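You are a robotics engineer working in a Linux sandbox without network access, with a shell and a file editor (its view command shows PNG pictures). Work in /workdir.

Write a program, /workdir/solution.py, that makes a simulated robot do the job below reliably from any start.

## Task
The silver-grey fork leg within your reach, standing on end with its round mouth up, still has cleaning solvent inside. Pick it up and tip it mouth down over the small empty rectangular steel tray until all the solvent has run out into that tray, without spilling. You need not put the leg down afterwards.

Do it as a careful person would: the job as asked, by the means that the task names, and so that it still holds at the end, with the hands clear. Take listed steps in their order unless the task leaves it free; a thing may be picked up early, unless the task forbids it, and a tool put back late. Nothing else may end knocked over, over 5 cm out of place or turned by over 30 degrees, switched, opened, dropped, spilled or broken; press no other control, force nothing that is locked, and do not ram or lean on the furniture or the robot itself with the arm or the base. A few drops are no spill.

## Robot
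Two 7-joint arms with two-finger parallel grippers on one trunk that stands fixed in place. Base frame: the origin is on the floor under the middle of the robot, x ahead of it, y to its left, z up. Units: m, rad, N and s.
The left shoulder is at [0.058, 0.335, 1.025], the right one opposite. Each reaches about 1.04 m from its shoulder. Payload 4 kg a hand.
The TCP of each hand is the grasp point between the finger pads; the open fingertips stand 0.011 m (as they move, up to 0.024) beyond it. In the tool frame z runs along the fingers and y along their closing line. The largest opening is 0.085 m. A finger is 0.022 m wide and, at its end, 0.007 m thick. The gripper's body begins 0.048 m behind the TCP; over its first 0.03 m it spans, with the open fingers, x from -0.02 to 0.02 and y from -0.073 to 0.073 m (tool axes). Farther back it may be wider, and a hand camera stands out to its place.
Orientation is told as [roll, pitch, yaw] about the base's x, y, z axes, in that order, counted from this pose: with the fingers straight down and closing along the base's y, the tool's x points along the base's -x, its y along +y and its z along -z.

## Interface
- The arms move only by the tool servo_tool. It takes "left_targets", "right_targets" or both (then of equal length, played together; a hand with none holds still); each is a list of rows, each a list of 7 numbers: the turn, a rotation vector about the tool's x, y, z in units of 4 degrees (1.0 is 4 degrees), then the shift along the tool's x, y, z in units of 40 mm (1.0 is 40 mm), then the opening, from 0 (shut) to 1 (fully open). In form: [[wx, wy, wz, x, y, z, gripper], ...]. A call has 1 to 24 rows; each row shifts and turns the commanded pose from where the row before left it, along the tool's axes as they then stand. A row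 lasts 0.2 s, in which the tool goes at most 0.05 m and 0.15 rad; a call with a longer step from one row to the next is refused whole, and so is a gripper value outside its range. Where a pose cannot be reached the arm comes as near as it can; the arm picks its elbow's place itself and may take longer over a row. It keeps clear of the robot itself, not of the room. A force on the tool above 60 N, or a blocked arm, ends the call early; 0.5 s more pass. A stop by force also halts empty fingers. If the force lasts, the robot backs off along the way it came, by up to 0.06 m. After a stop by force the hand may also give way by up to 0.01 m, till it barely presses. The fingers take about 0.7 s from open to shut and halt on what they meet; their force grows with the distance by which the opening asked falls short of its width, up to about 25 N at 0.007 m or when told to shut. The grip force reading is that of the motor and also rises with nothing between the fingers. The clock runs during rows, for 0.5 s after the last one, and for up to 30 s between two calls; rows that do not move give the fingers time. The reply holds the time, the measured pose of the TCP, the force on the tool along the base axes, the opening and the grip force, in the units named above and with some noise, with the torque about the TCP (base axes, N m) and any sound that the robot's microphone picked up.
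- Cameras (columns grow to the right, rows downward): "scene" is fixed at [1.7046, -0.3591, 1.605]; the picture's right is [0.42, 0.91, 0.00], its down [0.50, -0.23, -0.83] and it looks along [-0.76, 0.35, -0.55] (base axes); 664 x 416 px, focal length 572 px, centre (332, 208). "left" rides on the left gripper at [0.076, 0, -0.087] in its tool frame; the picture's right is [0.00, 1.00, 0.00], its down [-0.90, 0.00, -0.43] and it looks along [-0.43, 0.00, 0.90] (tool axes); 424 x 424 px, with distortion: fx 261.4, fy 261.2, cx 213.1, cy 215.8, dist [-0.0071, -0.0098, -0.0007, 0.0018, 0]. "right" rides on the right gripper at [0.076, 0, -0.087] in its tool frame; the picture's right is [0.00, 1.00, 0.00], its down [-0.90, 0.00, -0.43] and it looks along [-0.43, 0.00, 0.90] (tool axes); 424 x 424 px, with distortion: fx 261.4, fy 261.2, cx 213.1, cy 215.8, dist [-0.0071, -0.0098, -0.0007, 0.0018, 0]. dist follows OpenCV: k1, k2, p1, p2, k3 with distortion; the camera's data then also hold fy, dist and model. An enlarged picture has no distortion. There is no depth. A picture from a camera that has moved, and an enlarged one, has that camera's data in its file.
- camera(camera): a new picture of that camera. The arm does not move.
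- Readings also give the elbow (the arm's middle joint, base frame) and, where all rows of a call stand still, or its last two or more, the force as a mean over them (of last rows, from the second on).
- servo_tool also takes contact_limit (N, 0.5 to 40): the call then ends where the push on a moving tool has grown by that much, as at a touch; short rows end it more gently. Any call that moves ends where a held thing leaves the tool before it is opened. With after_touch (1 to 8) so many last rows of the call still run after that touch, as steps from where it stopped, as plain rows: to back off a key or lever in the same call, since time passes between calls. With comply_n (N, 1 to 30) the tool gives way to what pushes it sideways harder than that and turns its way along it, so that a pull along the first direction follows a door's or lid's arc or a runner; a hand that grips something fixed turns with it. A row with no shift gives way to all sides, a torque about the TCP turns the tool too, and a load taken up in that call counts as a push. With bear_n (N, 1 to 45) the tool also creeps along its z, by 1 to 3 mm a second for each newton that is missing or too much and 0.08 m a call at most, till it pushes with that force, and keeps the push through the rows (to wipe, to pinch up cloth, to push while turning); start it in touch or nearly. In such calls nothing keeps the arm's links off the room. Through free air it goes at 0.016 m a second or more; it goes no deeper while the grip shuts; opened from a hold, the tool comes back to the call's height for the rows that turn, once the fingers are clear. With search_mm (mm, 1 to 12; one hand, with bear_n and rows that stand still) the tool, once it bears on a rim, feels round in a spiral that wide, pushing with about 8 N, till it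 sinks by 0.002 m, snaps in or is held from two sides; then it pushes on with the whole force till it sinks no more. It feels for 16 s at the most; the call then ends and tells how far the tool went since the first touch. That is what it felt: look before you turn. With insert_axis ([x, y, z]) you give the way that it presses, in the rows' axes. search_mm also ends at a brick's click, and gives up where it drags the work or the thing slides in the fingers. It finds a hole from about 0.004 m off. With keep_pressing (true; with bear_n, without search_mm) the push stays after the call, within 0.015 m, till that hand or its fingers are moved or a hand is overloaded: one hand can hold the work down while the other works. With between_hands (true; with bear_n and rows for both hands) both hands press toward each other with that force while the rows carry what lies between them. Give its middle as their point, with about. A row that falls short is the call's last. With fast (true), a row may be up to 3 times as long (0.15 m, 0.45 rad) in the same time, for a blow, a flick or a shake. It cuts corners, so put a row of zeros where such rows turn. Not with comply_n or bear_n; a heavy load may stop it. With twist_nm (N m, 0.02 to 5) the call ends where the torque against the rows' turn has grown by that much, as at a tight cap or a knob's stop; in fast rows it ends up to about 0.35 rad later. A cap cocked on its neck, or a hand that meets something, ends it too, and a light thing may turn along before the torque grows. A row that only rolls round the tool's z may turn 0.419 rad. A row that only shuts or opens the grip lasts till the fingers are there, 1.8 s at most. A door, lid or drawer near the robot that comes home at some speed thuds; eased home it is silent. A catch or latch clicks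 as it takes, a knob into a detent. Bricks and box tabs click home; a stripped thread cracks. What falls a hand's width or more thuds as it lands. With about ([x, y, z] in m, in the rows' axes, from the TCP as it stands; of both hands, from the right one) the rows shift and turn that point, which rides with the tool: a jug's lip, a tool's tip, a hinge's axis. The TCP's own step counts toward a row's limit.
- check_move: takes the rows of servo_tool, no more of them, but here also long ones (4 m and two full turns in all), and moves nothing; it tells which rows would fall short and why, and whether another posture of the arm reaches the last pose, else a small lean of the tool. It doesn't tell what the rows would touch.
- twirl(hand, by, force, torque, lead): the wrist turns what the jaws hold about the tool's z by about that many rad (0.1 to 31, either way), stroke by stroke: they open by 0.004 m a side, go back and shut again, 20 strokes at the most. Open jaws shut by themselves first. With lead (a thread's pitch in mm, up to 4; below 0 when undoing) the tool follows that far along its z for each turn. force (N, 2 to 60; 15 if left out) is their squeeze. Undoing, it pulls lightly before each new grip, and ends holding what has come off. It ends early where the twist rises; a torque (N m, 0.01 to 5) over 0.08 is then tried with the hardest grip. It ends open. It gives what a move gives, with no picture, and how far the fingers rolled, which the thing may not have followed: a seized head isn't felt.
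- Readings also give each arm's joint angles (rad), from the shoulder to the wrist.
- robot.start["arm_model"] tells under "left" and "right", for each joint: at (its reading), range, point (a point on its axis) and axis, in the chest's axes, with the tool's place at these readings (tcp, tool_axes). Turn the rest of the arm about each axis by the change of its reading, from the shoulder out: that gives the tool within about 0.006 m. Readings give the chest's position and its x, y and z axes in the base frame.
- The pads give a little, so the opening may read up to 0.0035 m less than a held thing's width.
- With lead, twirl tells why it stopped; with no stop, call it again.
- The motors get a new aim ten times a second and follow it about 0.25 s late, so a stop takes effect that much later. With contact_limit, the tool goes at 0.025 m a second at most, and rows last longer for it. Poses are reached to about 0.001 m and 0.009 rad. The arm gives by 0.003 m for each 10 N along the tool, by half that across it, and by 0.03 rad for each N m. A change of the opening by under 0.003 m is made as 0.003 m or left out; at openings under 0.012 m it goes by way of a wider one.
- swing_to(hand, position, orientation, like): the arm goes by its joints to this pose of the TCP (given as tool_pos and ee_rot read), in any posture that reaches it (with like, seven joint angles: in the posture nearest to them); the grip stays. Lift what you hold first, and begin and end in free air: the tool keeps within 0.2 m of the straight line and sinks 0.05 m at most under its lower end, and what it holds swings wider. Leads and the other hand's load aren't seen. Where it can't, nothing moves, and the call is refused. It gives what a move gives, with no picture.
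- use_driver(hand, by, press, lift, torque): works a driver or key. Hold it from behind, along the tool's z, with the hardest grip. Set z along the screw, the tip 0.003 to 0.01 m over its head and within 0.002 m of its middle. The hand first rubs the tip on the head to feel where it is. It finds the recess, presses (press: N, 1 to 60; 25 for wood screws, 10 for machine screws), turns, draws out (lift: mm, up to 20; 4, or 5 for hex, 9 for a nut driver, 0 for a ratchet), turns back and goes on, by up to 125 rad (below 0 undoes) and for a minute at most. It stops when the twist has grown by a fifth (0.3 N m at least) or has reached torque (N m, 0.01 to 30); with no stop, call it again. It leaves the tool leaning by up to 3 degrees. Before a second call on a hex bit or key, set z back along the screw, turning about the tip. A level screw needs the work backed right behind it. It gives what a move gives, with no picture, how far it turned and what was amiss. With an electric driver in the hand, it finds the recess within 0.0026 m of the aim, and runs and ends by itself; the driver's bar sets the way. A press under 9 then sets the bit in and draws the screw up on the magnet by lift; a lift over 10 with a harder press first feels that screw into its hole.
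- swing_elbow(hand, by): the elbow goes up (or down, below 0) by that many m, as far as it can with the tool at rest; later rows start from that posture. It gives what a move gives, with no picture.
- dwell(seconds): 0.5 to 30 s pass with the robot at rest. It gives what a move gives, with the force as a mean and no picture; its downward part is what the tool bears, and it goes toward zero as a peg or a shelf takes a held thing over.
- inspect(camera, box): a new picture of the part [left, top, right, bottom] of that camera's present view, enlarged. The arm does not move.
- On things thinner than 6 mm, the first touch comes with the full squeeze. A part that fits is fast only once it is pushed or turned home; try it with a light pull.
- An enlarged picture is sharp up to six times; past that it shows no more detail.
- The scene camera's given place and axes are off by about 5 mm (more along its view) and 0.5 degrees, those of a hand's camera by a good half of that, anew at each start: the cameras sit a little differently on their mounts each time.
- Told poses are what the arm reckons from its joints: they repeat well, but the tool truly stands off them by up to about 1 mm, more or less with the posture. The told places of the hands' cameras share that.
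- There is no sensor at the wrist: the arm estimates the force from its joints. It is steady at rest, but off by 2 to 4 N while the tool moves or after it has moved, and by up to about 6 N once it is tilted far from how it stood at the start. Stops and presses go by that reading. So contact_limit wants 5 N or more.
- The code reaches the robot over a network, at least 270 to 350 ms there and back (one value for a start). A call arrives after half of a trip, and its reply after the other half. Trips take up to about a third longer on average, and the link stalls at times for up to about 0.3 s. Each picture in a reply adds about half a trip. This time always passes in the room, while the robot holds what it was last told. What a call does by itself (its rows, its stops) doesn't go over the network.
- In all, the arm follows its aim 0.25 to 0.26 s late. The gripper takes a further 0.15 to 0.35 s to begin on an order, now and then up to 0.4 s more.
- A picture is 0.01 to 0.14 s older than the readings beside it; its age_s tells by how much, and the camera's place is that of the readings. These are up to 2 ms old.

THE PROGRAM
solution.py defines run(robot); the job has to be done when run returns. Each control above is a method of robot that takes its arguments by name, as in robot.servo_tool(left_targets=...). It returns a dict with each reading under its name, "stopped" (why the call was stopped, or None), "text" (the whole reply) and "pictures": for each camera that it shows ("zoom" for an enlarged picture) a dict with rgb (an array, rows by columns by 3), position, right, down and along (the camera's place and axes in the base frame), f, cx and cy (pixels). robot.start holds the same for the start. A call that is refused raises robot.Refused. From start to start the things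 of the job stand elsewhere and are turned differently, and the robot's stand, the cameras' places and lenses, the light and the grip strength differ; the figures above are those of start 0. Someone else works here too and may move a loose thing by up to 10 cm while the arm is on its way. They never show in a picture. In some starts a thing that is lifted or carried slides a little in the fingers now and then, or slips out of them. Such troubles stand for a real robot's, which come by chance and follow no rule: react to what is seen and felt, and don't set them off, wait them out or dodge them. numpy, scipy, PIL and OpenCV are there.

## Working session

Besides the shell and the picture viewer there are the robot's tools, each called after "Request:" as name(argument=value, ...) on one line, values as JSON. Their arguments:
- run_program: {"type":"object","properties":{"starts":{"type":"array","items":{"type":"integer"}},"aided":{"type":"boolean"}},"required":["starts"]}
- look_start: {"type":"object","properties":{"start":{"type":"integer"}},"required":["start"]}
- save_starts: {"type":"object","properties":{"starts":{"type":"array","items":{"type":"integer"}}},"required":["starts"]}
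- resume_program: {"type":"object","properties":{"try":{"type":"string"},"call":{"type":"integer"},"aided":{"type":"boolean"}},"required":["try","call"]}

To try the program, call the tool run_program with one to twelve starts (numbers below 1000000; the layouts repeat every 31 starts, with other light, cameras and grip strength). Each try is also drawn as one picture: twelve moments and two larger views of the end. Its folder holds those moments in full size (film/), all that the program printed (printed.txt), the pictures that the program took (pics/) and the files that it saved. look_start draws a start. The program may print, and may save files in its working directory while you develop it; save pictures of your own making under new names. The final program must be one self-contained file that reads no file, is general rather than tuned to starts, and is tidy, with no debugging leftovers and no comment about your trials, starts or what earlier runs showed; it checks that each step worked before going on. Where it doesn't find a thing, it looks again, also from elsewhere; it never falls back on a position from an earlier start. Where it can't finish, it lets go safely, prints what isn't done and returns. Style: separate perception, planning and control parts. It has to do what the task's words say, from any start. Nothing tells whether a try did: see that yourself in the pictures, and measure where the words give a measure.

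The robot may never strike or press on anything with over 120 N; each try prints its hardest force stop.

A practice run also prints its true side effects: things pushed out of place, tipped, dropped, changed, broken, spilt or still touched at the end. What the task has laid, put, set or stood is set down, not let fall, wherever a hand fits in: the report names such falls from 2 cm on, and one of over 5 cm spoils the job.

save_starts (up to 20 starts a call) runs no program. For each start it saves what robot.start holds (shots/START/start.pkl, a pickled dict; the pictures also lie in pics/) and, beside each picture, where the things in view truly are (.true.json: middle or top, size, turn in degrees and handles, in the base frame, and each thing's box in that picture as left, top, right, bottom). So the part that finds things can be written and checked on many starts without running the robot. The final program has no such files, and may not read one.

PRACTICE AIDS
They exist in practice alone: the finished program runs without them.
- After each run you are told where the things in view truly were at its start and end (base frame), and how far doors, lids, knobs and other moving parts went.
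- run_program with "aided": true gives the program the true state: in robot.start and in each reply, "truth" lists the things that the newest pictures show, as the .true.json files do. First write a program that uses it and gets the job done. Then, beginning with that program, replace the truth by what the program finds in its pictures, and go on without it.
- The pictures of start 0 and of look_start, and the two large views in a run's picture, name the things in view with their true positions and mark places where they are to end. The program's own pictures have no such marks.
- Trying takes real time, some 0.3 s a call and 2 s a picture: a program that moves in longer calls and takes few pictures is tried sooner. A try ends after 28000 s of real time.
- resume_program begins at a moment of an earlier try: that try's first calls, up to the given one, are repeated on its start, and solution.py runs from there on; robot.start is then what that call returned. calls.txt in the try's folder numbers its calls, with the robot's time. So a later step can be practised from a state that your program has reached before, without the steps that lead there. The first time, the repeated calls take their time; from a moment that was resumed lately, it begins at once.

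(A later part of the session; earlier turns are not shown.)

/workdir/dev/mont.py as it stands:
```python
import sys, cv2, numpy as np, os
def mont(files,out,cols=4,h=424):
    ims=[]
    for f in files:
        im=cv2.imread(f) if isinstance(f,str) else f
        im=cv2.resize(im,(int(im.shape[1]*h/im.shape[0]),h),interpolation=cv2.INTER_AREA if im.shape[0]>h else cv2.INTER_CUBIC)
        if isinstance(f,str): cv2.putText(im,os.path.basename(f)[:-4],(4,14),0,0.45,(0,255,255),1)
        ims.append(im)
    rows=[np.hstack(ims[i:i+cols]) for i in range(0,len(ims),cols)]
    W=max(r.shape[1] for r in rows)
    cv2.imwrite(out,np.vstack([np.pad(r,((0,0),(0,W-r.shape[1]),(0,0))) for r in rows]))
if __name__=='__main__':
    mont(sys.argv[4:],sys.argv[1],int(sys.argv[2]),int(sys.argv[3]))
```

```bash
cd /workdir; cat > solution.py <<'EOF'
import numpy as np, warnings
from scipy.spatial.transform import Rotation as Rot
warnings.simplefilter('ignore')
np.set_printoptions(precision=4,suppress=True,linewidth=200)
R0=np.diag([-1.,1.,-1.])
def rpy2R(rpy): return Rot.from_euler('xyz',rpy).as_matrix()@R0
def R2rpy(R): return Rot.from_matrix(R@R0).as_euler('xyz')
def level(az,pitch=0.):
    z=np.array([np.cos(az)*np.cos(pitch),np.sin(az)*np.cos(pitch),-np.sin(pitch)])
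    y=np.array([np.sin(az),-np.cos(az),0.])
    return np.column_stack([np.cross(y,z),y,z])
class Arm:
    def __init__(s,start,hand):
        m=start['arm_model'][hand]
        C=np.array(start['chest axes']).T; c=np.array(start['chest position'])
        s.at=np.array(m['at']); s.rng=np.array(m['range'])
        s.pt=np.array(m['point'])@C.T+c; s.ax=np.array(m['axis'])@C.T
        s.ax/=np.linalg.norm(s.ax,axis=1)[:,None]
        s.tcp=C@np.array(m['tcp'])+c; s.R=Rot.from_matrix(C@np.array(m['tool_axes']).T).as_matrix()
    def fk(s,q):
        R=np.eye(3); t=np.zeros(3); P=[];A=[]
        for i in range(7):
            p=R@s.pt[i]+t; a=R@s.ax[i]; P.append(p);A.append(a)
            Q=Rot.from_rotvec(a*(q[i]-s.at[i])).as_matrix()
            R=Q@R; t=Q@(t-p)+p
        return R@s.tcp+t,R@s.R,np.array(P),np.array(A)
    def ik(s,p,R,q0,n=100):
        q=np.array(q0,float)
        for k in range(n):
            pp,RR,P,A=s.fk(q)
            e=np.r_[p-pp,0.3*Rot.from_matrix(R@RR.T).as_rotvec()]
            if np.linalg.norm(e)<1e-4: break
            J=np.vstack([np.cross(A,pp-P).T,0.3*A.T])
            dq=J.T@np.linalg.solve(J@J.T+1e-3*np.eye(6),e)
            dq*=min(1,0.3/np.abs(dq).max())
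            q=np.clip(q+dq,s.rng[:,0],s.rng[:,1])
        return q,np.linalg.norm(e)
class Bot:
    def __init__(s,robot): s.r=robot; s.last=dict(robot.start); s.grip={'left':1,'right':1}; s.T={}; s.note(robot.start,'start')
    def note(s,r,tag):
        s.last.update(r)
        for t in r.get('truth',[]): s.T[t['name']]=t
        L=s.last
        print(tag,'t',L['time_s'],'stop',r.get('stopped'),'p',L['left_tool_pos'],'F',L['left_contact_force'],'M',L['left_wrist_torque'],'o',L['left_opening'],L['left_gripper_force'],'q',L['left_joint angles'])
        print('     ',[(t['name'][:4],t['centre'],t['yaw'],t['tilt']) for t in r.get('truth',[])])
        extra=[l for l in r['text'].split('\n') if not l.startswith(('left_','right_','chest','time_s','left joints','taken'))]
        if extra: print('     ',extra)
        return r
    def pose(s,h): return np.array(s.last[h+'_tool_pos']),rpy2R(s.last[h+'_ee_rot'])
    def path(s,h,poses,tag,**kw):
        for k in range(0,len(poses),24):
            p,R=s.pose(h); rows=[]
            for p1,R1 in poses[k:k+24]:
                rows.append([*map(float,Rot.from_matrix(R.T@R1).as_rotvec()/np.radians(4)),*map(float,R.T@(p1-p)/0.04),s.grip[h]]); p,R=p1,R1
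            r=s.note(s.r.servo_tool(**{h+'_targets':rows},**kw),tag)
            print('      err',s.pose(h)[0]-p,Rot.from_matrix(R.T@s.pose(h)[1]).as_rotvec())
        return r
    def line(s,h,p1,R1,tag,v=0.03,w=0.1,**kw):
        p,R=s.pose(h); rv=Rot.from_matrix(R.T@R1).as_rotvec()
        n=int(np.ceil(max(np.linalg.norm(p1-p)/v,np.linalg.norm(rv)/w,1)))
        return s.path(h,[(p+(p1-p)*k/n,R@Rot.from_rotvec(rv*k/n).as_matrix()) for k in range(1,n+1)],tag,**kw)
    def swing(s,h,p,R,like):
        return s.note(s.r.swing_to(hand=h,position=list(map(float,p)),orientation=list(map(float,R2rpy(R))),like=list(map(float,like))),'swing '+h)
    def cam(s,c): return s.note(s.r.camera(camera=c),'cam '+c)
def look(cam,target):
    d=np.array(target)-cam; az=np.arctan2(d[1],d[0]); pitch=np.arctan2(-d[2],np.hypot(d[0],d[1]))-np.radians(25.5)+0.15
    R=level(az,pitch); return cam-R@np.array([0.076,0,-0.087]),R
def run(robot):
    b=Bot(robot); A=Arm(robot.start,'left'); B=Arm(robot.start,'right')
    def leg():
        t=b.T['fork leg']; y=np.radians(t['yaw']); return np.array(t['centre'][:2])+0.003*np.array([np.sin(y),-np.cos(y)])*-1
    tray=lambda: np.array(b.T['small steel tray']['centre'][:2])
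    p,R=look(np.array([0.58,-0.58,1.2]),[*tray(),0.85])
    q,e=B.ik(p,R,[0,0.3,0,2,0,0,0]); print(q,e); b.swing('right',p,R,q)
    b.cam('right')
    xy=leg(); az=np.arctan2(xy[1]-0.335,xy[0]-0.058)-0.3
    p,R=look(np.array([*(xy-0.2*np.array([np.cos(az),np.sin(az)])),1.3]),[*xy,1.0])
    q,e=A.ik(p,R,[0,0.3,0,2,0,0,0]); print(q,e); b.swing('left',p,R,q)
    b.cam('left'); b.cam('scene')
    R=level(az)
    for back in (0.12,0.06,0.0):
        xy=leg(); g=np.array([*xy,0.9465])
        b.line('left',g-back*R[:,2],R,'pre %g'%back); b.cam('left'); b.cam('scene')
    b.note(robot.dwell(seconds=0.6),'dwell')
    b.grip['left']=0
    b.note(robot.servo_tool(left_targets=[[0,0,0,0,0,0,0]]),'close'); b.cam('left')
    b.line('left',g+[0,0,0.05],R,'lift',v=0.012); b.cam('left'); b.cam('scene')
    b.note(robot.dwell(seconds=0.6),'dwell')
    t=tray(); az=np.arctan2(t[1]-0.335,t[0]-0.058)+0.15; R=level(az)
    def pour(a):
        a=np.radians(a); Rt=R@Rot.from_rotvec([0,0,a]).as_matrix()
        zm=max(0.80+0.02*np.sin(a)+0.324*np.cos(a),0.875-0.04*np.clip((a-1.57)/1.0,0,1))
        m=np.array([*t,zm])-0.02*R[:,1]
        return m-0.1275*Rt[:,0],Rt
    b.line('left',*pour(0),'carry',v=0.02); b.cam('right'); b.cam('scene')
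    a=0
    for a1,st in [(40,4),(60,4),(70,2),(76,1),(80,1),(84,1),(88,1),(92,1),(100,2),(120,3),(150,3)]:
        b.path('left',[pour(x) for x in np.linspace(a,a1,int(np.ceil((a1-a)/st))+1)[1:]],'tilt %d'%a1); a=a1
        if a>=60: b.cam('right')
        if a in (84,92): b.cam('left'); b.cam('scene')
    for k in range(2):
        b.note(robot.dwell(seconds=3),'dwell'); b.cam('right')
    b.cam('left'); b.cam('scene')
EOF
```

```text
(no output)
```

Request:
run_program(starts=[0], aided=true)

```text
start 0: the program crashed; ended at 22 s after 12 calls; force stops 0; side effects: none; picture: runs/003_start0/film.png
truly, at the start (base frame, m): fork leg middle [0.809, 0.332, 0.912], turned 178.0 degrees; small steel tray middle [0.842, -0.092, 0.766], turned 20.0 degrees
truly, at the end (base frame, m): fork leg middle [0.809, 0.332, 0.912], turned 178.0 degrees; small steel tray middle [0.842, -0.092, 0.766], turned 20.0 degrees; emery cloth strip middle [1.214, 0.355, 0.757], its own corners [[1.148, 0.398, 0.757], [1.256, 0.291, 0.756], [1.277, 0.309, 0.757], [1.169, 0.416, 0.757]], 100% lying open
0002  0.    ]
cam left t 17.1 stop None p [0.6952, 0.3642, 0.9474] F [-2.3, 1.2, -3.7] M [-0.36, -0.61, -0.32] o 0.0851 0.0 q [-1.147, 1.709, -1.368, 2.093, 0.356, -0.674, 1.401]
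      [('fork', [0.809, 0.332, 0.912], 178.0, 0), ('smal', [0.842, -0.092, 0.766], 20.0, 0)]
cam scene t 17.1 stop None p [0.6952, 0.3642, 0.9474] F [-2.3, 1.2, -3.7] M [-0.36, -0.61, -0.32] o 0.0851 0.0 q [-1.147, 1.709, -1.368, 2.093, 0.356, -0.674, 1.401]
      [('fork', [0.809, 0.332, 0.912], 178.0, 0), ('smal', [0.842, -0.092, 0.766], 20.0, 0)]
pre 0.06 t 19.7 stop None p [0.7515, 0.3474, 0.946] F [-1.2, 0.7, -4.5] M [-0.26, -0.85, -0.17] o 0.0851 0.0 q [-1.019, 1.696, -1.389, 1.932, 0.353, -0.641, 1.36]
      [('fork', [0.809, 0.332, 0.912], 178.0, 0), ('smal', [0.842, -0.092, 0.766], 20.0, 0)]
      err [-0.0002  0.0002 -0.0005] [ 0.0026 -0.0001  0.0002]
cam left t 19.7 stop None p [0.7515, 0.3474, 0.946] F [-1.2, 0.7, -4.5] M [-0.26, -0.85, -0.17] o 0.0851 0.0 q [-1.019, 1.696, -1.389, 1.932, 0.353, -0.641, 1.36]
      [('fork', [0.809, 0.332, 0.912], 178.0, 0), ('smal', [0.842, -0.092, 0.766], 20.0, 0)]
cam scene t 19.7 stop None p [0.7515, 0.3474, 0.946] F [-1.2, 0.7, -4.5] M [-0.26, -0.85, -0.17] o 0.0851 0.0 q [-1.019, 1.696, -1.389, 1.932, 0.353, -0.641, 1.36]
      [('fork', [0.809, 0.332, 0.912], 178.0, 0), ('smal', [0.842, -0.092, 0.766], 20.0, 0)]
pre 0 t 22.3 stop None p [0.8087, 0.3284, 0.9469] F [-0.7, 0.3, -6.2] M [-0.3, -0.99, -0.22] o 0.0851 0.1 q [-0.894, 1.698, -1.422, 1.756, 0.339, -0.586, 1.347]
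Traceback (most recent call last):
  File "solution.py", line 83, in run
    b.line('left',g-back*R[:,2],R,'pre %g'%back); b.cam('left'); b.cam('scene')
    ~~~~~~^^^^^^^^^^^^^^^^^^^^^^^^^^^^^^^^^^^^^^
  File "solution.py", line 61, in line
    return s.path(h,[(p+(p1-p)*k/n,R@Rot.from_rotvec(rv*k/n).as_matrix()) for k in range(1,n+1)],tag,**kw)
           ~~~~~~^^^^^^^^^^^^^^^^^^^^^^^^^^^^^^^^^^^^^^^^^^^^^^^^^^^^^^^^^^^^^^^^^^^^^^^^^^^^^^^^^^^^^^^^^
  File "solution.py", line 55, in path
    r=s.note(s.r.servo_tool(**{h+'_targets':rows},**kw),tag)
  File "solution.py", line 45, in note
    print('     ',[(t['name'][:4],t['centre'],t['yaw'],t['tilt']) for t in r.get('truth',[])])
                                              ~^^^^^^^
KeyError: 'yaw'
```

```bash
cd /workdir; grep -v "^      \[('" runs/003_start0/printed.txt | head -30; sed -i "s/t\['centre'\],t\['yaw'\],t\['tilt'\]) for t in r.get('truth',\[\])\]/t['centre'],t['yaw'],t['tilt']) for t in r.get('truth',[]) if t['name'] in ('fork leg','small steel tray')]/" solution.py
```

```text
start t 0.0 stop None p [0.3889, 0.2451, 1.1504] F [0.0, 0.0, 0.0] M [0.0, 0.0, 0.0] o 0.0851 0.1 q [-0.297, 0.091, -0.607, 1.447, 0.052, 1.62, 2.836]
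[-1.2245  1.5137 -2.0112  1.0523  0.5447  1.4174  1.0926] 5.523103529892074e-05
swing right t 5.7 stop None p [0.3888, 0.2451, 1.1504] F [-1.2, 1.4, -1.4] M [-0.14, -0.19, 0.1] o 0.0851 0.1 q [-0.297, 0.093, -0.607, 1.447, 0.052, 1.62, 2.836]
cam right t 5.7 stop None p [0.3888, 0.2451, 1.1504] F [-1.2, 1.4, -1.4] M [-0.14, -0.19, 0.1] o 0.0851 0.1 q [-0.297, 0.093, -0.607, 1.447, 0.052, 1.62, 2.836]
[-1.0767  0.2494 -0.9215  1.5898 -0.3773  0.6528  0.7715] 2.6402468491843405e-05
swing left t 13.2 stop None p [0.6365, 0.3846, 1.1861] F [-0.2, -1.4, -0.9] M [0.13, -0.33, 0.09] o 0.0851 0.1 q [-1.045, 0.243, -0.878, 1.585, -0.401, 0.663, 0.791]
cam left t 13.2 stop None p [0.6365, 0.3846, 1.1861] F [-0.2, -1.4, -0.9] M [0.13, -0.33, 0.09] o 0.0851 0.1 q [-1.045, 0.243, -0.878, 1.585, -0.401, 0.663, 0.791]
cam scene t 13.2 stop None p [0.6365, 0.3846, 1.1861] F [-0.2, -1.4, -0.9] M [0.13, -0.33, 0.09] o 0.0851 0.1 q [-1.045, 0.243, -0.878, 1.585, -0.401, 0.663, 0.791]
pre 0.12 t 17.1 stop None p [0.6952, 0.3642, 0.9474] F [-2.3, 1.2, -3.7] M [-0.36, -0.61, -0.32] o 0.0851 0.0 q [-1.147, 1.709, -1.368, 2.093, 0.356, -0.674, 1.401]
      err [ 0.0007 -0.0012  0.0009] [ 0.0026 -0.0002  0.    ]
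cam left t 17.1 stop None p [0.6952, 0.3642, 0.9474] F [-2.3, 1.2, -3.7] M [-0.36, -0.61, -0.32] o 0.0851 0.0 q [-1.147, 1.709, -1.368, 2.093, 0.356, -0.674, 1.401]
cam scene t 17.1 stop None p [0.6952, 0.3642, 0.9474] F [-2.3, 1.2, -3.7] M [-0.36, -0.61, -0.32] o 0.0851 0.0 q [-1.147, 1.709, -1.368, 2.093, 0.356, -0.674, 1.401]
pre 0.06 t 19.7 stop None p [0.7515, 0.3474, 0.946] F [-1.2, 0.7, -4.5] M [-0.26, -0.85, -0.17] o 0.0851 0.0 q [-1.019, 1.696, -1.389, 1.932, 0.353, -0.641, 1.36]
      err [-0.0002  0.0002 -0.0005] [ 0.0026 -0.0001  0.0002]
cam left t 19.7 stop None p [0.7515, 0.3474, 0.946] F [-1.2, 0.7, -4.5] M [-0.26, -0.85, -0.17] o 0.0851 0.0 q [-1.019, 1.696, -1.389, 1.932, 0.353, -0.641, 1.36]
cam scene t 19.7 stop None p [0.7515, 0.3474, 0.946] F [-1.2, 0.7, -4.5] M [-0.26, -0.85, -0.17] o 0.0851 0.0 q [-1.019, 1.696, -1.389, 1.932, 0.353, -0.641, 1.36]
pre 0 t 22.3 stop None p [0.8087, 0.3284, 0.9469] F [-0.7, 0.3, -6.2] M [-0.3, -0.99, -0.22] o 0.0851 0.1 q [-0.894, 1.698, -1.422, 1.756, 0.339, -0.586, 1.347]
Traceback (most recent call last):
  File "solution.py", line 83, in run
    b.line('left',g-back*R[:,2],R,'pre %g'%back); b.cam('left'); b.cam('scene')
    ~~~~~~^^^^^^^^^^^^^^^^^^^^^^^^^^^^^^^^^^^^^^
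  File "solution.py", line 61, in line
    return s.path(h,[(p+(p1-p)*k/n,R@Rot.from_rotvec(rv*k/n).as_matrix()) for k in range(1,n+1)],tag,**kw)
           ~~~~~~^^^^^^^^^^^^^^^^^^^^^^^^^^^^^^^^^^^^^^^^^^^^^^^^^^^^^^^^^^^^^^^^^^^^^^^^^^^^^^^^^^^^^^^^^
  File "solution.py", line 55, in path
    r=s.note(s.r.servo_tool(**{h+'_targets':rows},**kw),tag)
```

Request:
run_program(starts=[0], aided=true)

```text
start 0: the program ran to its end; ended at 80 s after 55 calls; force stops 0; side effects: none; picture: runs/004_start0/film.png
truly, at the start (base frame, m): fork leg middle [0.809, 0.332, 0.912], turned 178.0 degrees; small steel tray middle [0.842, -0.092, 0.766], turned 20.0 degrees
truly, at the end (base frame, m): fork leg middle [0.884, 0.004, 0.979], turned 156.0 degrees; small steel tray middle [0.842, -0.092, 0.766], turned 20.0 degrees; wrench battery release key middle [1.063, -0.156, 0.783], turned to -0.0 degrees (shut 0.0, open 12.0); wrench battery middle [1.092, -0.11, 0.784], turned -133.0 degrees; wrench trigger middle [1.155, -0.202, 0.783], slid to -0.0 (shut 0.0, open 0.007); impact wrench middle [1.163, -0.2, 0.783], turned -133.0 degrees; wrench anvil middle [1.134, -0.314, 0.781], turned to 0.0 degrees (shut 0.0, open 360.0)
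truly, parts that move: wrench battery release key turns from 0 (shut) to 12 (open) degrees: -0 at the start, -0 to -0 on the way, -0 at the end; wrench trigger slides from 0 (shut) to 7 (open) mm: -0 at the start, -0 to -0 on the way, -0 at the end; wrench anvil turns from 0 (shut) to 360 (open) degrees: 0 at the start, 0 to 0 on the way, 0 at the end
0.766], 20.0, 0)]
      err [-0.0001 -0.0005  0.0003] [-0.0028  0.0035 -0.0016]
cam right t 65.4 stop None p [0.8865, 0.0301, 0.9181] F [0.2, 1.7, -13.2] M [-0.62, -0.87, -0.44] o 0.0365 24.3 q [0.073, 1.283, -0.531, 1.328, 0.117, -0.944, 2.532]
      [('fork', [0.905, 0.061, 0.938], 152.0, 119), ('smal', [0.842, -0.092, 0.766], 20.0, 0)]
tilt 150 t 69.0 stop None p [0.8711, -0.0128, 0.9455] F [-0.8, 0.1, -12.1] M [-0.55, -0.88, 0.02] o 0.0365 25.2 q [0.365, 1.157, -0.119, 1.349, -0.082, -0.944, 2.775]
      [('fork', [0.884, 0.004, 0.979], 156.0, 148), ('smal', [0.842, -0.092, 0.766], 20.0, 0)]
      err [0.0005 0.0005 0.0001] [-0.0017 -0.004  -0.0022]
cam right t 69.0 stop None p [0.8711, -0.0128, 0.9455] F [-0.8, 0.1, -12.1] M [-0.55, -0.88, 0.02] o 0.0365 25.2 q [0.365, 1.157, -0.119, 1.349, -0.082, -0.944, 2.775]
      [('fork', [0.884, 0.004, 0.978], 156.0, 148), ('smal', [0.842, -0.092, 0.766], 20.0, 0)]
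dwell t 73.5 stop None p [0.8711, -0.0129, 0.9451] F [-0.8, 0.8, -11.3] M [-0.49, -0.77, -0.03] o 0.0365 24.8 q [0.365, 1.157, -0.119, 1.349, -0.082, -0.944, 2.775]
      [('fork', [0.884, 0.004, 0.979], 156.0, 148), ('smal', [0.842, -0.092, 0.766], 20.0, 0)]
cam right t 73.5 stop None p [0.8711, -0.0129, 0.9451] F [-0.8, 0.8, -11.3] M [-0.49, -0.77, -0.03] o 0.0365 24.8 q [0.365, 1.157, -0.119, 1.349, -0.082, -0.944, 2.775]
      [('fork', [0.884, 0.004, 0.979], 156.0, 148), ('smal', [0.842, -0.092, 0.766], 20.0, 0)]
dwell t 77.9 stop None p [0.8711, -0.0129, 0.9451] F [-0.8, 0.8, -11.4] M [-0.46, -0.79, -0.02] o 0.0365 24.4 q [0.365, 1.157, -0.119, 1.349, -0.082, -0.944, 2.775]
      [('fork', [0.884, 0.004, 0.979], 156.0, 148), ('smal', [0.842, -0.092, 0.766], 20.0, 0)]
cam right t 77.9 stop None p [0.8711, -0.0129, 0.9451] F [-0.8, 0.8, -11.4] M [-0.46, -0.79, -0.02] o 0.0365 24.4 q [0.365, 1.157, -0.119, 1.349, -0.082, -0.944, 2.775]
      [('fork', [0.884, 0.004, 0.979], 156.0, 148), ('smal', [0.842, -0.092, 0.766], 20.0, 0)]
cam left t 77.9 stop None p [0.8711, -0.0129, 0.9451] F [-0.8, 0.8, -11.4] M [-0.46, -0.79, -0.02] o 0.0365 24.4 q [0.365, 1.157, -0.119, 1.349, -0.082, -0.944, 2.775]
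      [('fork', [0.884, 0.004, 0.979], 156.0, 148), ('smal', [0.842, -0.092, 0.766], 20.0, 0)]
cam scene t 77.9 stop None p [0.8711, -0.0129, 0.9451] F [-0.8, 0.8, -11.4] M [-0.46, -0.79, -0.02] o 0.0365 24.4 q [0.365, 1.157, -0.119, 1.349, -0.082, -0.944, 2.775]
      [('fork', [0.884, 0.004, 0.979], 156.0, 148), ('smal', [0.842, -0.092, 0.766], 20.0, 0)]
```

```bash
cd /workdir; grep -A2 -v "^cam\|^ " runs/004_start0/printed.txt | grep -v "^cam\|^--\| err" | cut -c1-190 | tail -50; python3 dev/mont.py dev/a.png 5 380 $(ls runs/004_start0/pics/*right.png | grep -v 000_); python3 dev/mont.py dev/b.png 5 380 $(ls runs/004_start0/pics/*left.png | grep -v 000_)
```

```text
start t 0.0 stop None p [0.3889, 0.2451, 1.1504] F [0.0, 0.0, 0.0] M [0.0, 0.0, 0.0] o 0.0851 0.1 q [-0.297, 0.091, -0.607, 1.447, 0.052, 1.62, 2.836]
      [('fork', [0.809, 0.332, 0.912], 178.0, 0), ('smal', [0.842, -0.092, 0.766], 20.0, 0)]
[-1.2245  1.5137 -2.0112  1.0523  0.5447  1.4174  1.0926] 5.523103529892074e-05
swing right t 5.7 stop None p [0.3888, 0.2451, 1.1504] F [-1.2, 1.4, -1.4] M [-0.14, -0.19, 0.1] o 0.0851 0.1 q [-0.297, 0.093, -0.607, 1.447, 0.052, 1.62, 2.836]
      [('fork', [0.809, 0.332, 0.912], 178.0, 0), ('smal', [0.842, -0.092, 0.766], 20.0, 0)]
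[-1.0767  0.2494 -0.9215  1.5898 -0.3773  0.6528  0.7715] 2.6402468491843405e-05
swing left t 13.2 stop None p [0.6365, 0.3846, 1.1861] F [-0.2, -1.4, -0.9] M [0.13, -0.33, 0.09] o 0.0851 0.1 q [-1.045, 0.243, -0.878, 1.585, -0.401, 0.663, 0.791]
      [('fork', [0.809, 0.332, 0.912], 178.0, 0), ('smal', [0.842, -0.092, 0.766], 20.0, 0)]
pre 0.12 t 17.1 stop None p [0.6952, 0.3642, 0.9474] F [-2.3, 1.2, -3.7] M [-0.36, -0.61, -0.32] o 0.0851 0.0 q [-1.147, 1.709, -1.368, 2.093, 0.356, -0.674, 1.401]
      [('fork', [0.809, 0.332, 0.912], 178.0, 0), ('smal', [0.842, -0.092, 0.766], 20.0, 0)]
pre 0.06 t 19.7 stop None p [0.7515, 0.3474, 0.946] F [-1.2, 0.7, -4.5] M [-0.26, -0.85, -0.17] o 0.0851 0.0 q [-1.019, 1.696, -1.389, 1.932, 0.353, -0.641, 1.36]
      [('fork', [0.809, 0.332, 0.912], 178.0, 0), ('smal', [0.842, -0.092, 0.766], 20.0, 0)]
pre 0 t 22.2 stop None p [0.8087, 0.3294, 0.9469] F [0.4, 1.3, -5.8] M [-0.28, -0.93, -0.38] o 0.0851 0.1 q [-0.894, 1.696, -1.422, 1.756, 0.339, -0.586, 1.347]
      [('fork', [0.809, 0.332, 0.912], 178.0, 0), ('smal', [0.842, -0.092, 0.766], 20.0, 0)]
dwell t 24.8 stop None p [0.8085, 0.3293, 0.9468] F [-0.8, 0.6, -4.4] M [-0.17, -0.77, -0.23] o 0.0851 0.0 q [-0.894, 1.698, -1.422, 1.756, 0.339, -0.586, 1.347]
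      [('fork', [0.809, 0.332, 0.912], 178.0, 0), ('smal', [0.842, -0.092, 0.766], 20.0, 0)]
close t 26.7 stop None p [0.8087, 0.3299, 0.9468] F [-2.1, 1.9, -5.2] M [-0.07, -0.86, -0.15] o 0.0381 24.9 q [-0.897, 1.696, -1.422, 1.752, 0.342, -0.574, 1.347]
      [('fork', [0.809, 0.33, 0.912], 178.0, 1), ('smal', [0.842, -0.092, 0.766], 20.0, 0)]
lift t 29.1 stop None p [0.8088, 0.3278, 0.996] F [-1.5, 0.6, -10.1] M [-0.31, -0.65, -0.07] o 0.0381 25.0 q [-0.892, 1.566, -1.429, 1.773, 0.237, -0.586, 1.312]
      [('fork', [0.809, 0.328, 0.961], 178.0, 0), ('smal', [0.842, -0.092, 0.766], 20.0, 0)]
dwell t 31.7 stop None p [0.8088, 0.3278, 0.9956] F [-1.7, 0.5, -10.4] M [-0.32, -0.68, -0.06] o 0.0381 25.0 q [-0.892, 1.567, -1.429, 1.773, 0.239, -0.586, 1.314]
      [('fork', [0.809, 0.328, 0.961], 178.0, 0), ('smal', [0.842, -0.092, 0.766], 20.0, 0)]
carry t 37.0 stop None p [0.851, -0.0733, 0.9956] F [0.4, -0.1, -10.8] M [-0.34, -0.7, -0.01] o 0.0378 24.2 q [0.016, 1.567, -1.426, 1.302, 0.054, -0.974, 1.398]
      [('fork', [0.851, -0.073, 0.958], 172.0, 0), ('smal', [0.842, -0.092, 0.766], 20.0, 0)]
tilt 40 t 41.6 stop None p [0.8768, 0.0042, 0.9653] F [-2.3, 0.7, -12.8] M [-0.68, -0.97, -0.13] o 0.0371 25.2 q [-0.094, 1.449, -1.126, 1.346, 0.105, -0.902, 1.749]
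      [('fork', [0.885, 0.028, 0.935], 166.0, 40), ('smal', [0.842, -0.092, 0.766], 20.0, 0)]
tilt 60 t 43.7 stop None p [0.8868, 0.0308, 0.9153] F [-2.0, -0.5, -12.6] M [-0.75, -0.7, -0.01] o 0.0365 24.8 q [-0.099, 1.463, -0.958, 1.318, 0.223, -0.895, 1.874]
      [('fork', [0.904, 0.06, 0.895], 152.0, 60), ('smal', [0.842, -0.092, 0.766], 20.0, 0)]
tilt 70 t 46.1 stop None p [0.8895, 0.0392, 0.8855] F [0.0, 0.2, -10.6] M [-0.53, -0.55, -0.17] o 0.0365 24.8 q [-0.075, 1.478, -0.859, 1.29, 0.262, -0.925, 1.944]
      [('fork', [0.908, 0.072, 0.872], 152.0, 70), ('smal', [0.842, -0.092, 0.766], 20.0, 0)]
tilt 76 t 48.8 stop None p [0.8918, 0.0429, 0.8677] F [-2.5, 2.6, -11.5] M [-0.66, -0.5, -0.33] o 0.0365 25.0 q [-0.066, 1.494, -0.82, 1.267, 0.281, -0.925, 2.0]
      [('fork', [0.911, 0.077, 0.858], 151.0, 76), ('smal', [0.842, -0.092, 0.766], 20.0, 0)]
tilt 80 t 51.2 stop None p [0.8911, 0.0451, 0.8533] F [-1.4, 0.4, -9.9] M [-0.74, -0.33, -0.15] o 0.0365 25.1 q [-0.054, 1.513, -0.78, 1.253, 0.309, -0.949, 2.025]
      [('fork', [0.91, 0.079, 0.846], 151.0, 80), ('smal', [0.842, -0.092, 0.766], 20.0, 0)]
tilt 84 t 53.4 stop None p [0.892, 0.0456, 0.8623] F [-2.6, 0.3, -12.9] M [-0.83, -0.76, -0.08] o 0.0365 25.1 q [-0.045, 1.48, -0.752, 1.264, 0.281, -0.942, 2.072]
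      [('fork', [0.912, 0.08, 0.858], 151.0, 84), ('smal', [0.842, -0.092, 0.766], 20.0, 0)]
tilt 88 t 56.8 stop None p [0.8922, 0.0468, 0.8704] F [-0.2, 0.5, -11.6] M [-0.71, -0.61, -0.37] o 0.0365 24.9 q [-0.042, 1.461, -0.745, 1.274, 0.258, -0.946, 2.143]
      [('fork', [0.912, 0.082, 0.869], 151.0, 88), ('smal', [0.842, -0.092, 0.766], 20.0, 0)]
tilt 92 t 59.0 stop None p [0.8926, 0.0463, 0.8777] F [-0.6, 1.6, -12.1] M [-0.64, -0.88, -0.43] o 0.0365 24.6 q [-0.035, 1.433, -0.712, 1.281, 0.253, -0.941, 2.182]
      [('fork', [0.912, 0.081, 0.879], 151.0, 92), ('smal', [0.842, -0.092, 0.766], 20.0, 0)]
tilt 100 t 62.6 stop None p [0.8916, 0.0448, 0.8902] F [-2.4, -0.4, -10.4] M [-0.64, -0.45, 0.11] o 0.0365 25.0 q [-0.005, 1.386, -0.656, 1.299, 0.208, -0.951, 2.274]
      [('fork', [0.911, 0.079, 0.896], 151.0, 99), ('smal', [0.842, -0.092, 0.766], 20.0, 0)]
tilt 120 t 65.4 stop None p [0.8865, 0.0301, 0.9181] F [0.2, 1.7, -13.2] M [-0.62, -0.87, -0.44] o 0.0365 24.3 q [0.073, 1.283, -0.531, 1.328, 0.117, -0.944, 2.532]
      [('fork', [0.904, 0.06, 0.937], 152.0, 119), ('smal', [0.842, -0.092, 0.766], 20.0, 0)]
tilt 150 t 69.0 stop None p [0.8711, -0.0128, 0.9455] F [-0.8, 0.1, -12.1] M [-0.55, -0.88, 0.02] o 0.0365 25.2 q [0.365, 1.157, -0.119, 1.349, -0.082, -0.944, 2.775]
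      [('fork', [0.884, 0.004, 0.979], 156.0, 148), ('smal', [0.842, -0.092, 0.766], 20.0, 0)]
dwell t 73.5 stop None p [0.8711, -0.0129, 0.9451] F [-0.8, 0.8, -11.3] M [-0.49, -0.77, -0.03] o 0.0365 24.8 q [0.365, 1.157, -0.119, 1.349, -0.082, -0.944, 2.775]
      [('fork', [0.884, 0.004, 0.979], 156.0, 148), ('smal', [0.842, -0.092, 0.766], 20.0, 0)]
dwell t 77.9 stop None p [0.8711, -0.0129, 0.9451] F [-0.8, 0.8, -11.4] M [-0.46, -0.79, -0.02] o 0.0365 24.4 q [0.365, 1.157, -0.119, 1.349, -0.082, -0.944, 2.775]
      [('fork', [0.884, 0.004, 0.979], 156.0, 148), ('smal', [0.842, -0.092, 0.766], 20.0, 0)]
```

View /workdir/dev/a.png

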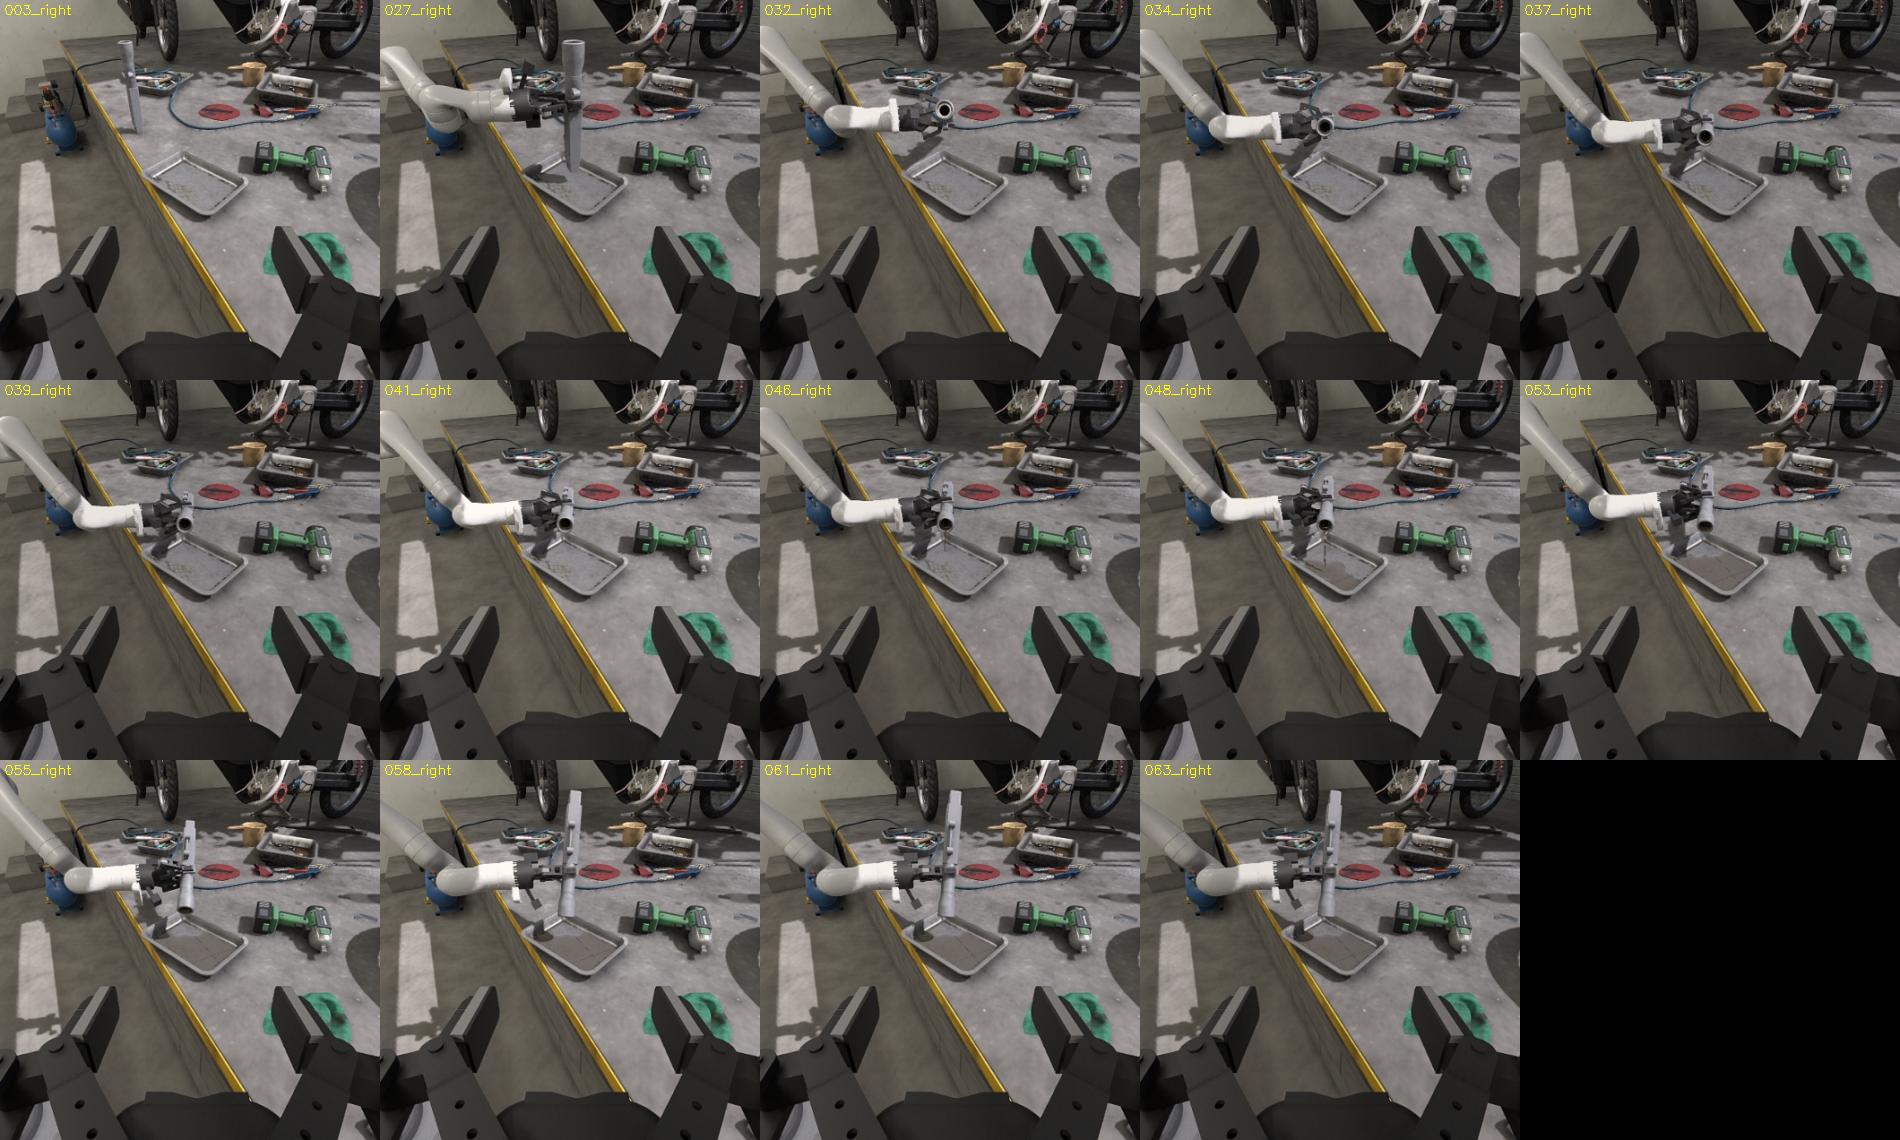

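View /workdir/dev/b.png

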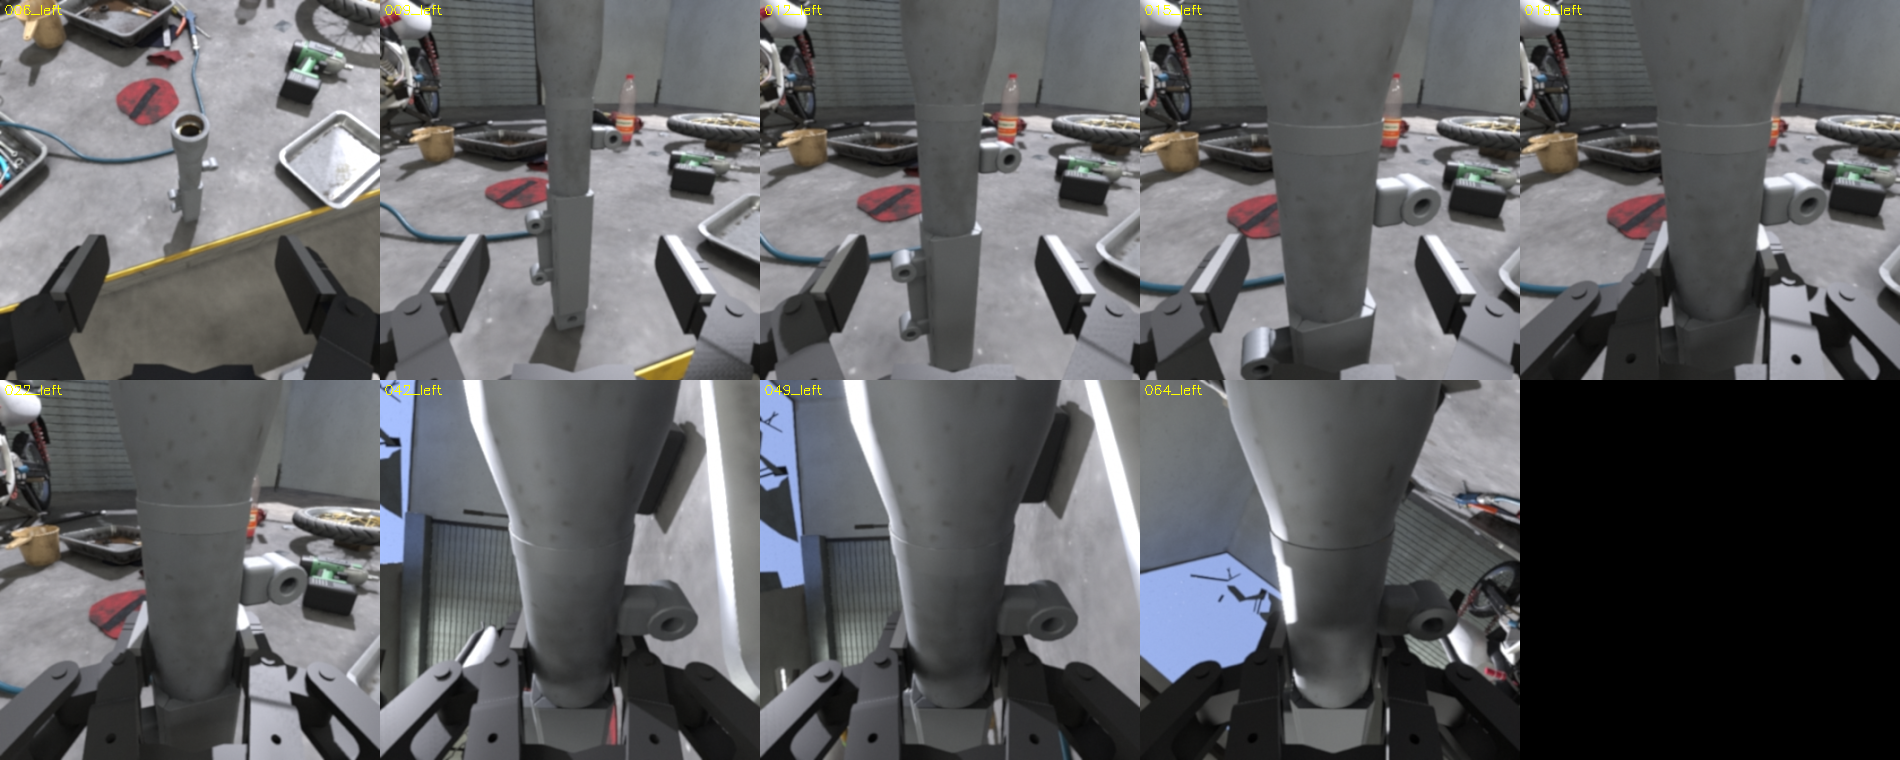

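View /workdir/runs/004_start0/film.png

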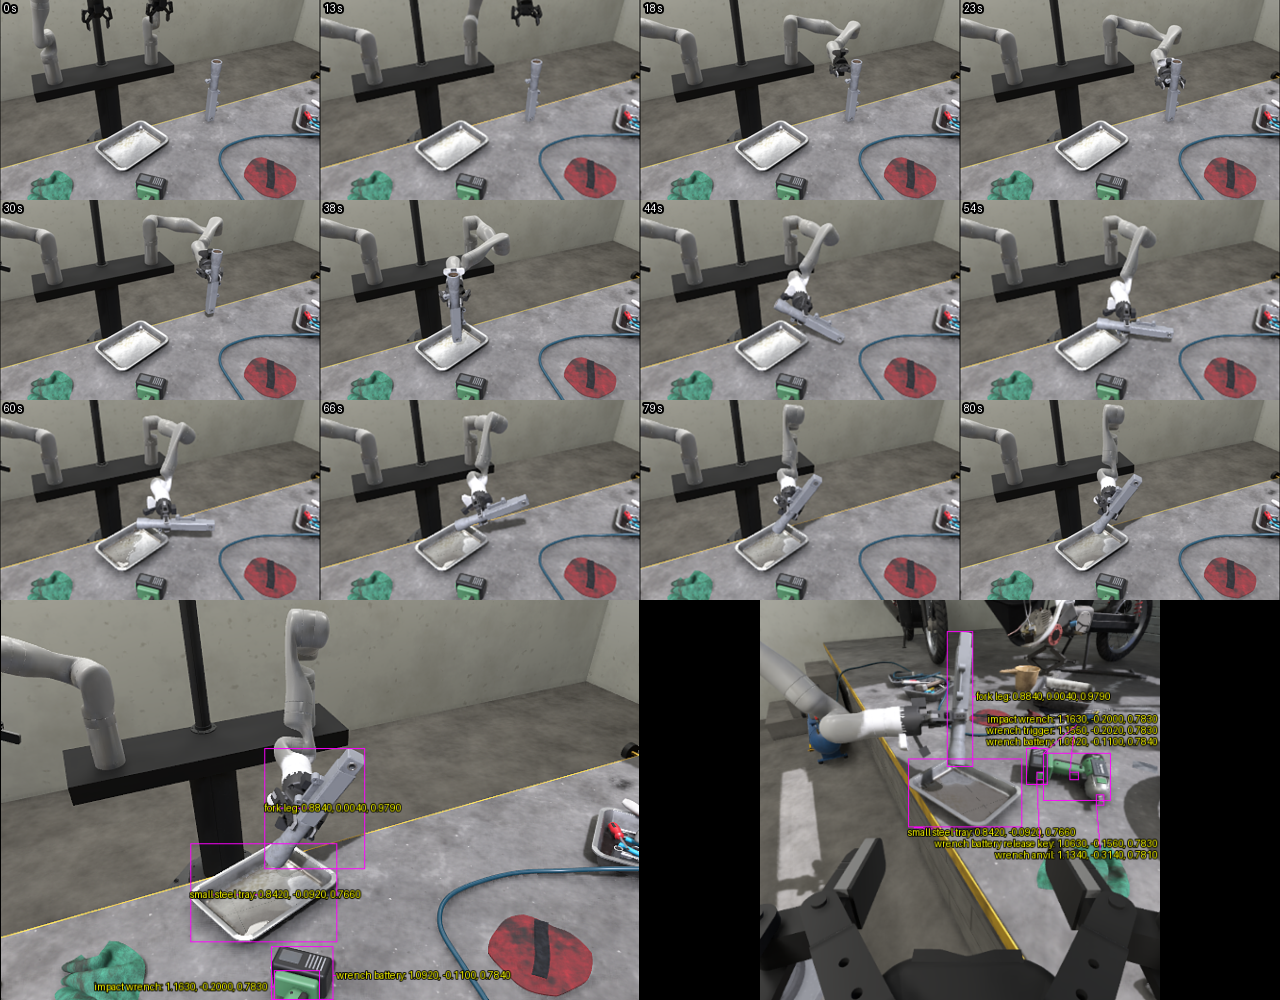

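```bash
cd /workdir; python3 - <<'EOF'
s=open('solution.py').read()
head=s[:s.index('def look(')]
head=head.replace("""            dq*=min(1,0.3/np.abs(dq).max())""","""            if k<n-30:
                z=-0.2*q*np.array([0,0,1,0,0.2,0,0]); dq+=z-J.T@np.linalg.solve(J@J.T+1e-6*np.eye(6),J@z)
            dq*=min(1,0.3/np.abs(dq).max())""").replace("if np.linalg.norm(e)<1e-4: break","if np.linalg.norm(e)<1e-4 and k>=n-30: break")
head=head.replace("        extra=[","""        if 'fork leg' in s.T and L['left_opening']<0.06:
            p,R=s.pose('left'); print('      inhand',R.T@(np.array(s.T['fork leg']['centre'])-p),'tooltilt %.1f'%np.degrees(np.arccos(R[2,0])),'az %.1f'%np.degrees(np.arctan2(R[1,2],R[0,2])))
        for name,pic in r.get('pictures',{}).items():
            s.log.append(dict(tag=tag,name=name,pic=pic,truth=dict(s.T),read={k:v for k,v in L.items() if k.startswith(('left_','right_','time'))}))
        extra=[""").replace("s.T={};","s.T={}; s.log=[];")
head=head.replace("def cam(s,c): return s.note(s.r.camera(camera=c),'cam '+c)","""def cam(s,tag,*cs):
        for c in cs: s.note(s.r.camera(camera=c),'cam '+tag)""")
open('dev/head.py','w').write(head)
open('solution.py','w').write(head+'''
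import pickle
def aim(cam,az,dep):
    R=level(np.radians(az),np.radians(dep-25.5)); return np.array(cam)-R@np.array([0.076,0,-0.087]),R
def run(robot):
    b=Bot(robot)
    try: job(robot,b)
    finally: pickle.dump(b.log,open('log.pkl','wb'))
def job(robot,b):
    A=Arm(robot.start,'left'); B=Arm(robot.start,'right')
    def leg():
        t=b.T['fork leg']; y=np.radians(t['yaw']); return np.array(t['centre'][:2])+0.003*np.array([-np.sin(y),np.cos(y)])
    tray=lambda: np.array(b.T['small steel tray']['centre'][:2])
    rows={h+'_targets':[[0,0,0,0,0,-(1.24-b.pose(h)[0][2])/5/0.04,1]]*5 for h in ('left','right')}
    b.note(robot.servo_tool(**rows),'raise')
    p,R=aim([0.56,-0.52,1.27],55,58)
    q,e=B.ik(p,R,[0,0.3,0,2,0,0,0]); print(q,e); b.swing('right',p,R,q)
    p,R=aim([0.48,0.25,1.42],0,64)
    q,e=A.ik(p,R,[0,0.3,0,2,0,0,0]); print(q,e); b.swing('left',p,R,q)
    b.cam('survey','left','right','scene')
    for attempt in range(3):
        xy=leg(); az=np.arctan2(xy[1]-0.335,xy[0]-0.058)-np.interp(np.hypot(xy[1]-0.335,xy[0]-0.058),[0.65,0.9],[0.55,0.1])
        b.line('left',*aim([*(xy-0.2*np.array([np.cos(az),np.sin(az)])),1.27],np.degrees(az),58),'near',v=0.04)
        b.cam('near','left','scene')
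        if np.linalg.norm(leg()-xy)>0.004: print('MOVED at near'); continue
        R=level(az); g=np.array([*xy,0.9465]); ok=True
        for back in (0.12,0.06,0.0):
            b.line('left',g-back*R[:,2],R,'pre %g'%back); b.cam('pre%g'%back,*(('left','scene','right') if back>0.1 else ('left',)))
            if np.linalg.norm(leg()-xy)>0.004:
                print('MOVED at',back); b.line('left',g-0.14*R[:,2],R,'back'); b.line('left',g-0.14*R[:,2]+[0,0,0.22],R,'back'); ok=False; break
        if ok: break
    b.grip['left']=0
    b.note(robot.servo_tool(left_targets=[[0,0,0,0,0,0,0]]),'close'); b.cam('closed','left')
    b.line('left',g+[0,0,0.02],R,'lift',v=0.008)
    b.line('left',g+[0,0,0.055],R,'lift',v=0.012); b.cam('lifted','left','right')
    t=tray(); az=np.arctan2(t[1]-0.335,t[0]-0.058)+0.15; R=level(az)
    def pour(a):
        a=np.radians(a); Rt=R@Rot.from_rotvec([0,0,a]).as_matrix()
        zm=max(0.805+0.02*np.sin(a)+0.324*np.cos(a),0.875-0.04*np.clip((a-1.57)/1.0,0,1))
        m=np.array([*tray(),zm])-(0.02+0.15*np.clip(1-a/1.0,0,1))*R[:,1]
        return m-0.1275*Rt[:,0],Rt
    b.line('left',*pour(0),'carry',v=0.02); b.cam('carried','left','right','scene')
    a=0
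    for a1,st in [(30,4),(55,4),(70,2),(80,1),(86,1),(92,1),(100,2),(120,3),(150,3)]:
        b.line('left',*pour(a),'fix',v=0.02)
        b.path('left',[pour(x) for x in np.linspace(a,a1,int(np.ceil((a1-a)/st))+1)[1:]],'tilt %d'%a1); a=a1
        if a>=55: b.cam('tilt%d'%a,'right')
        if a in (55,92): b.cam('tilt%d'%a,'left','scene')
    b.note(robot.dwell(seconds=3),'dwell'); b.cam('end','right','left','scene')
''')
EOF
```

```text
(no output)
```

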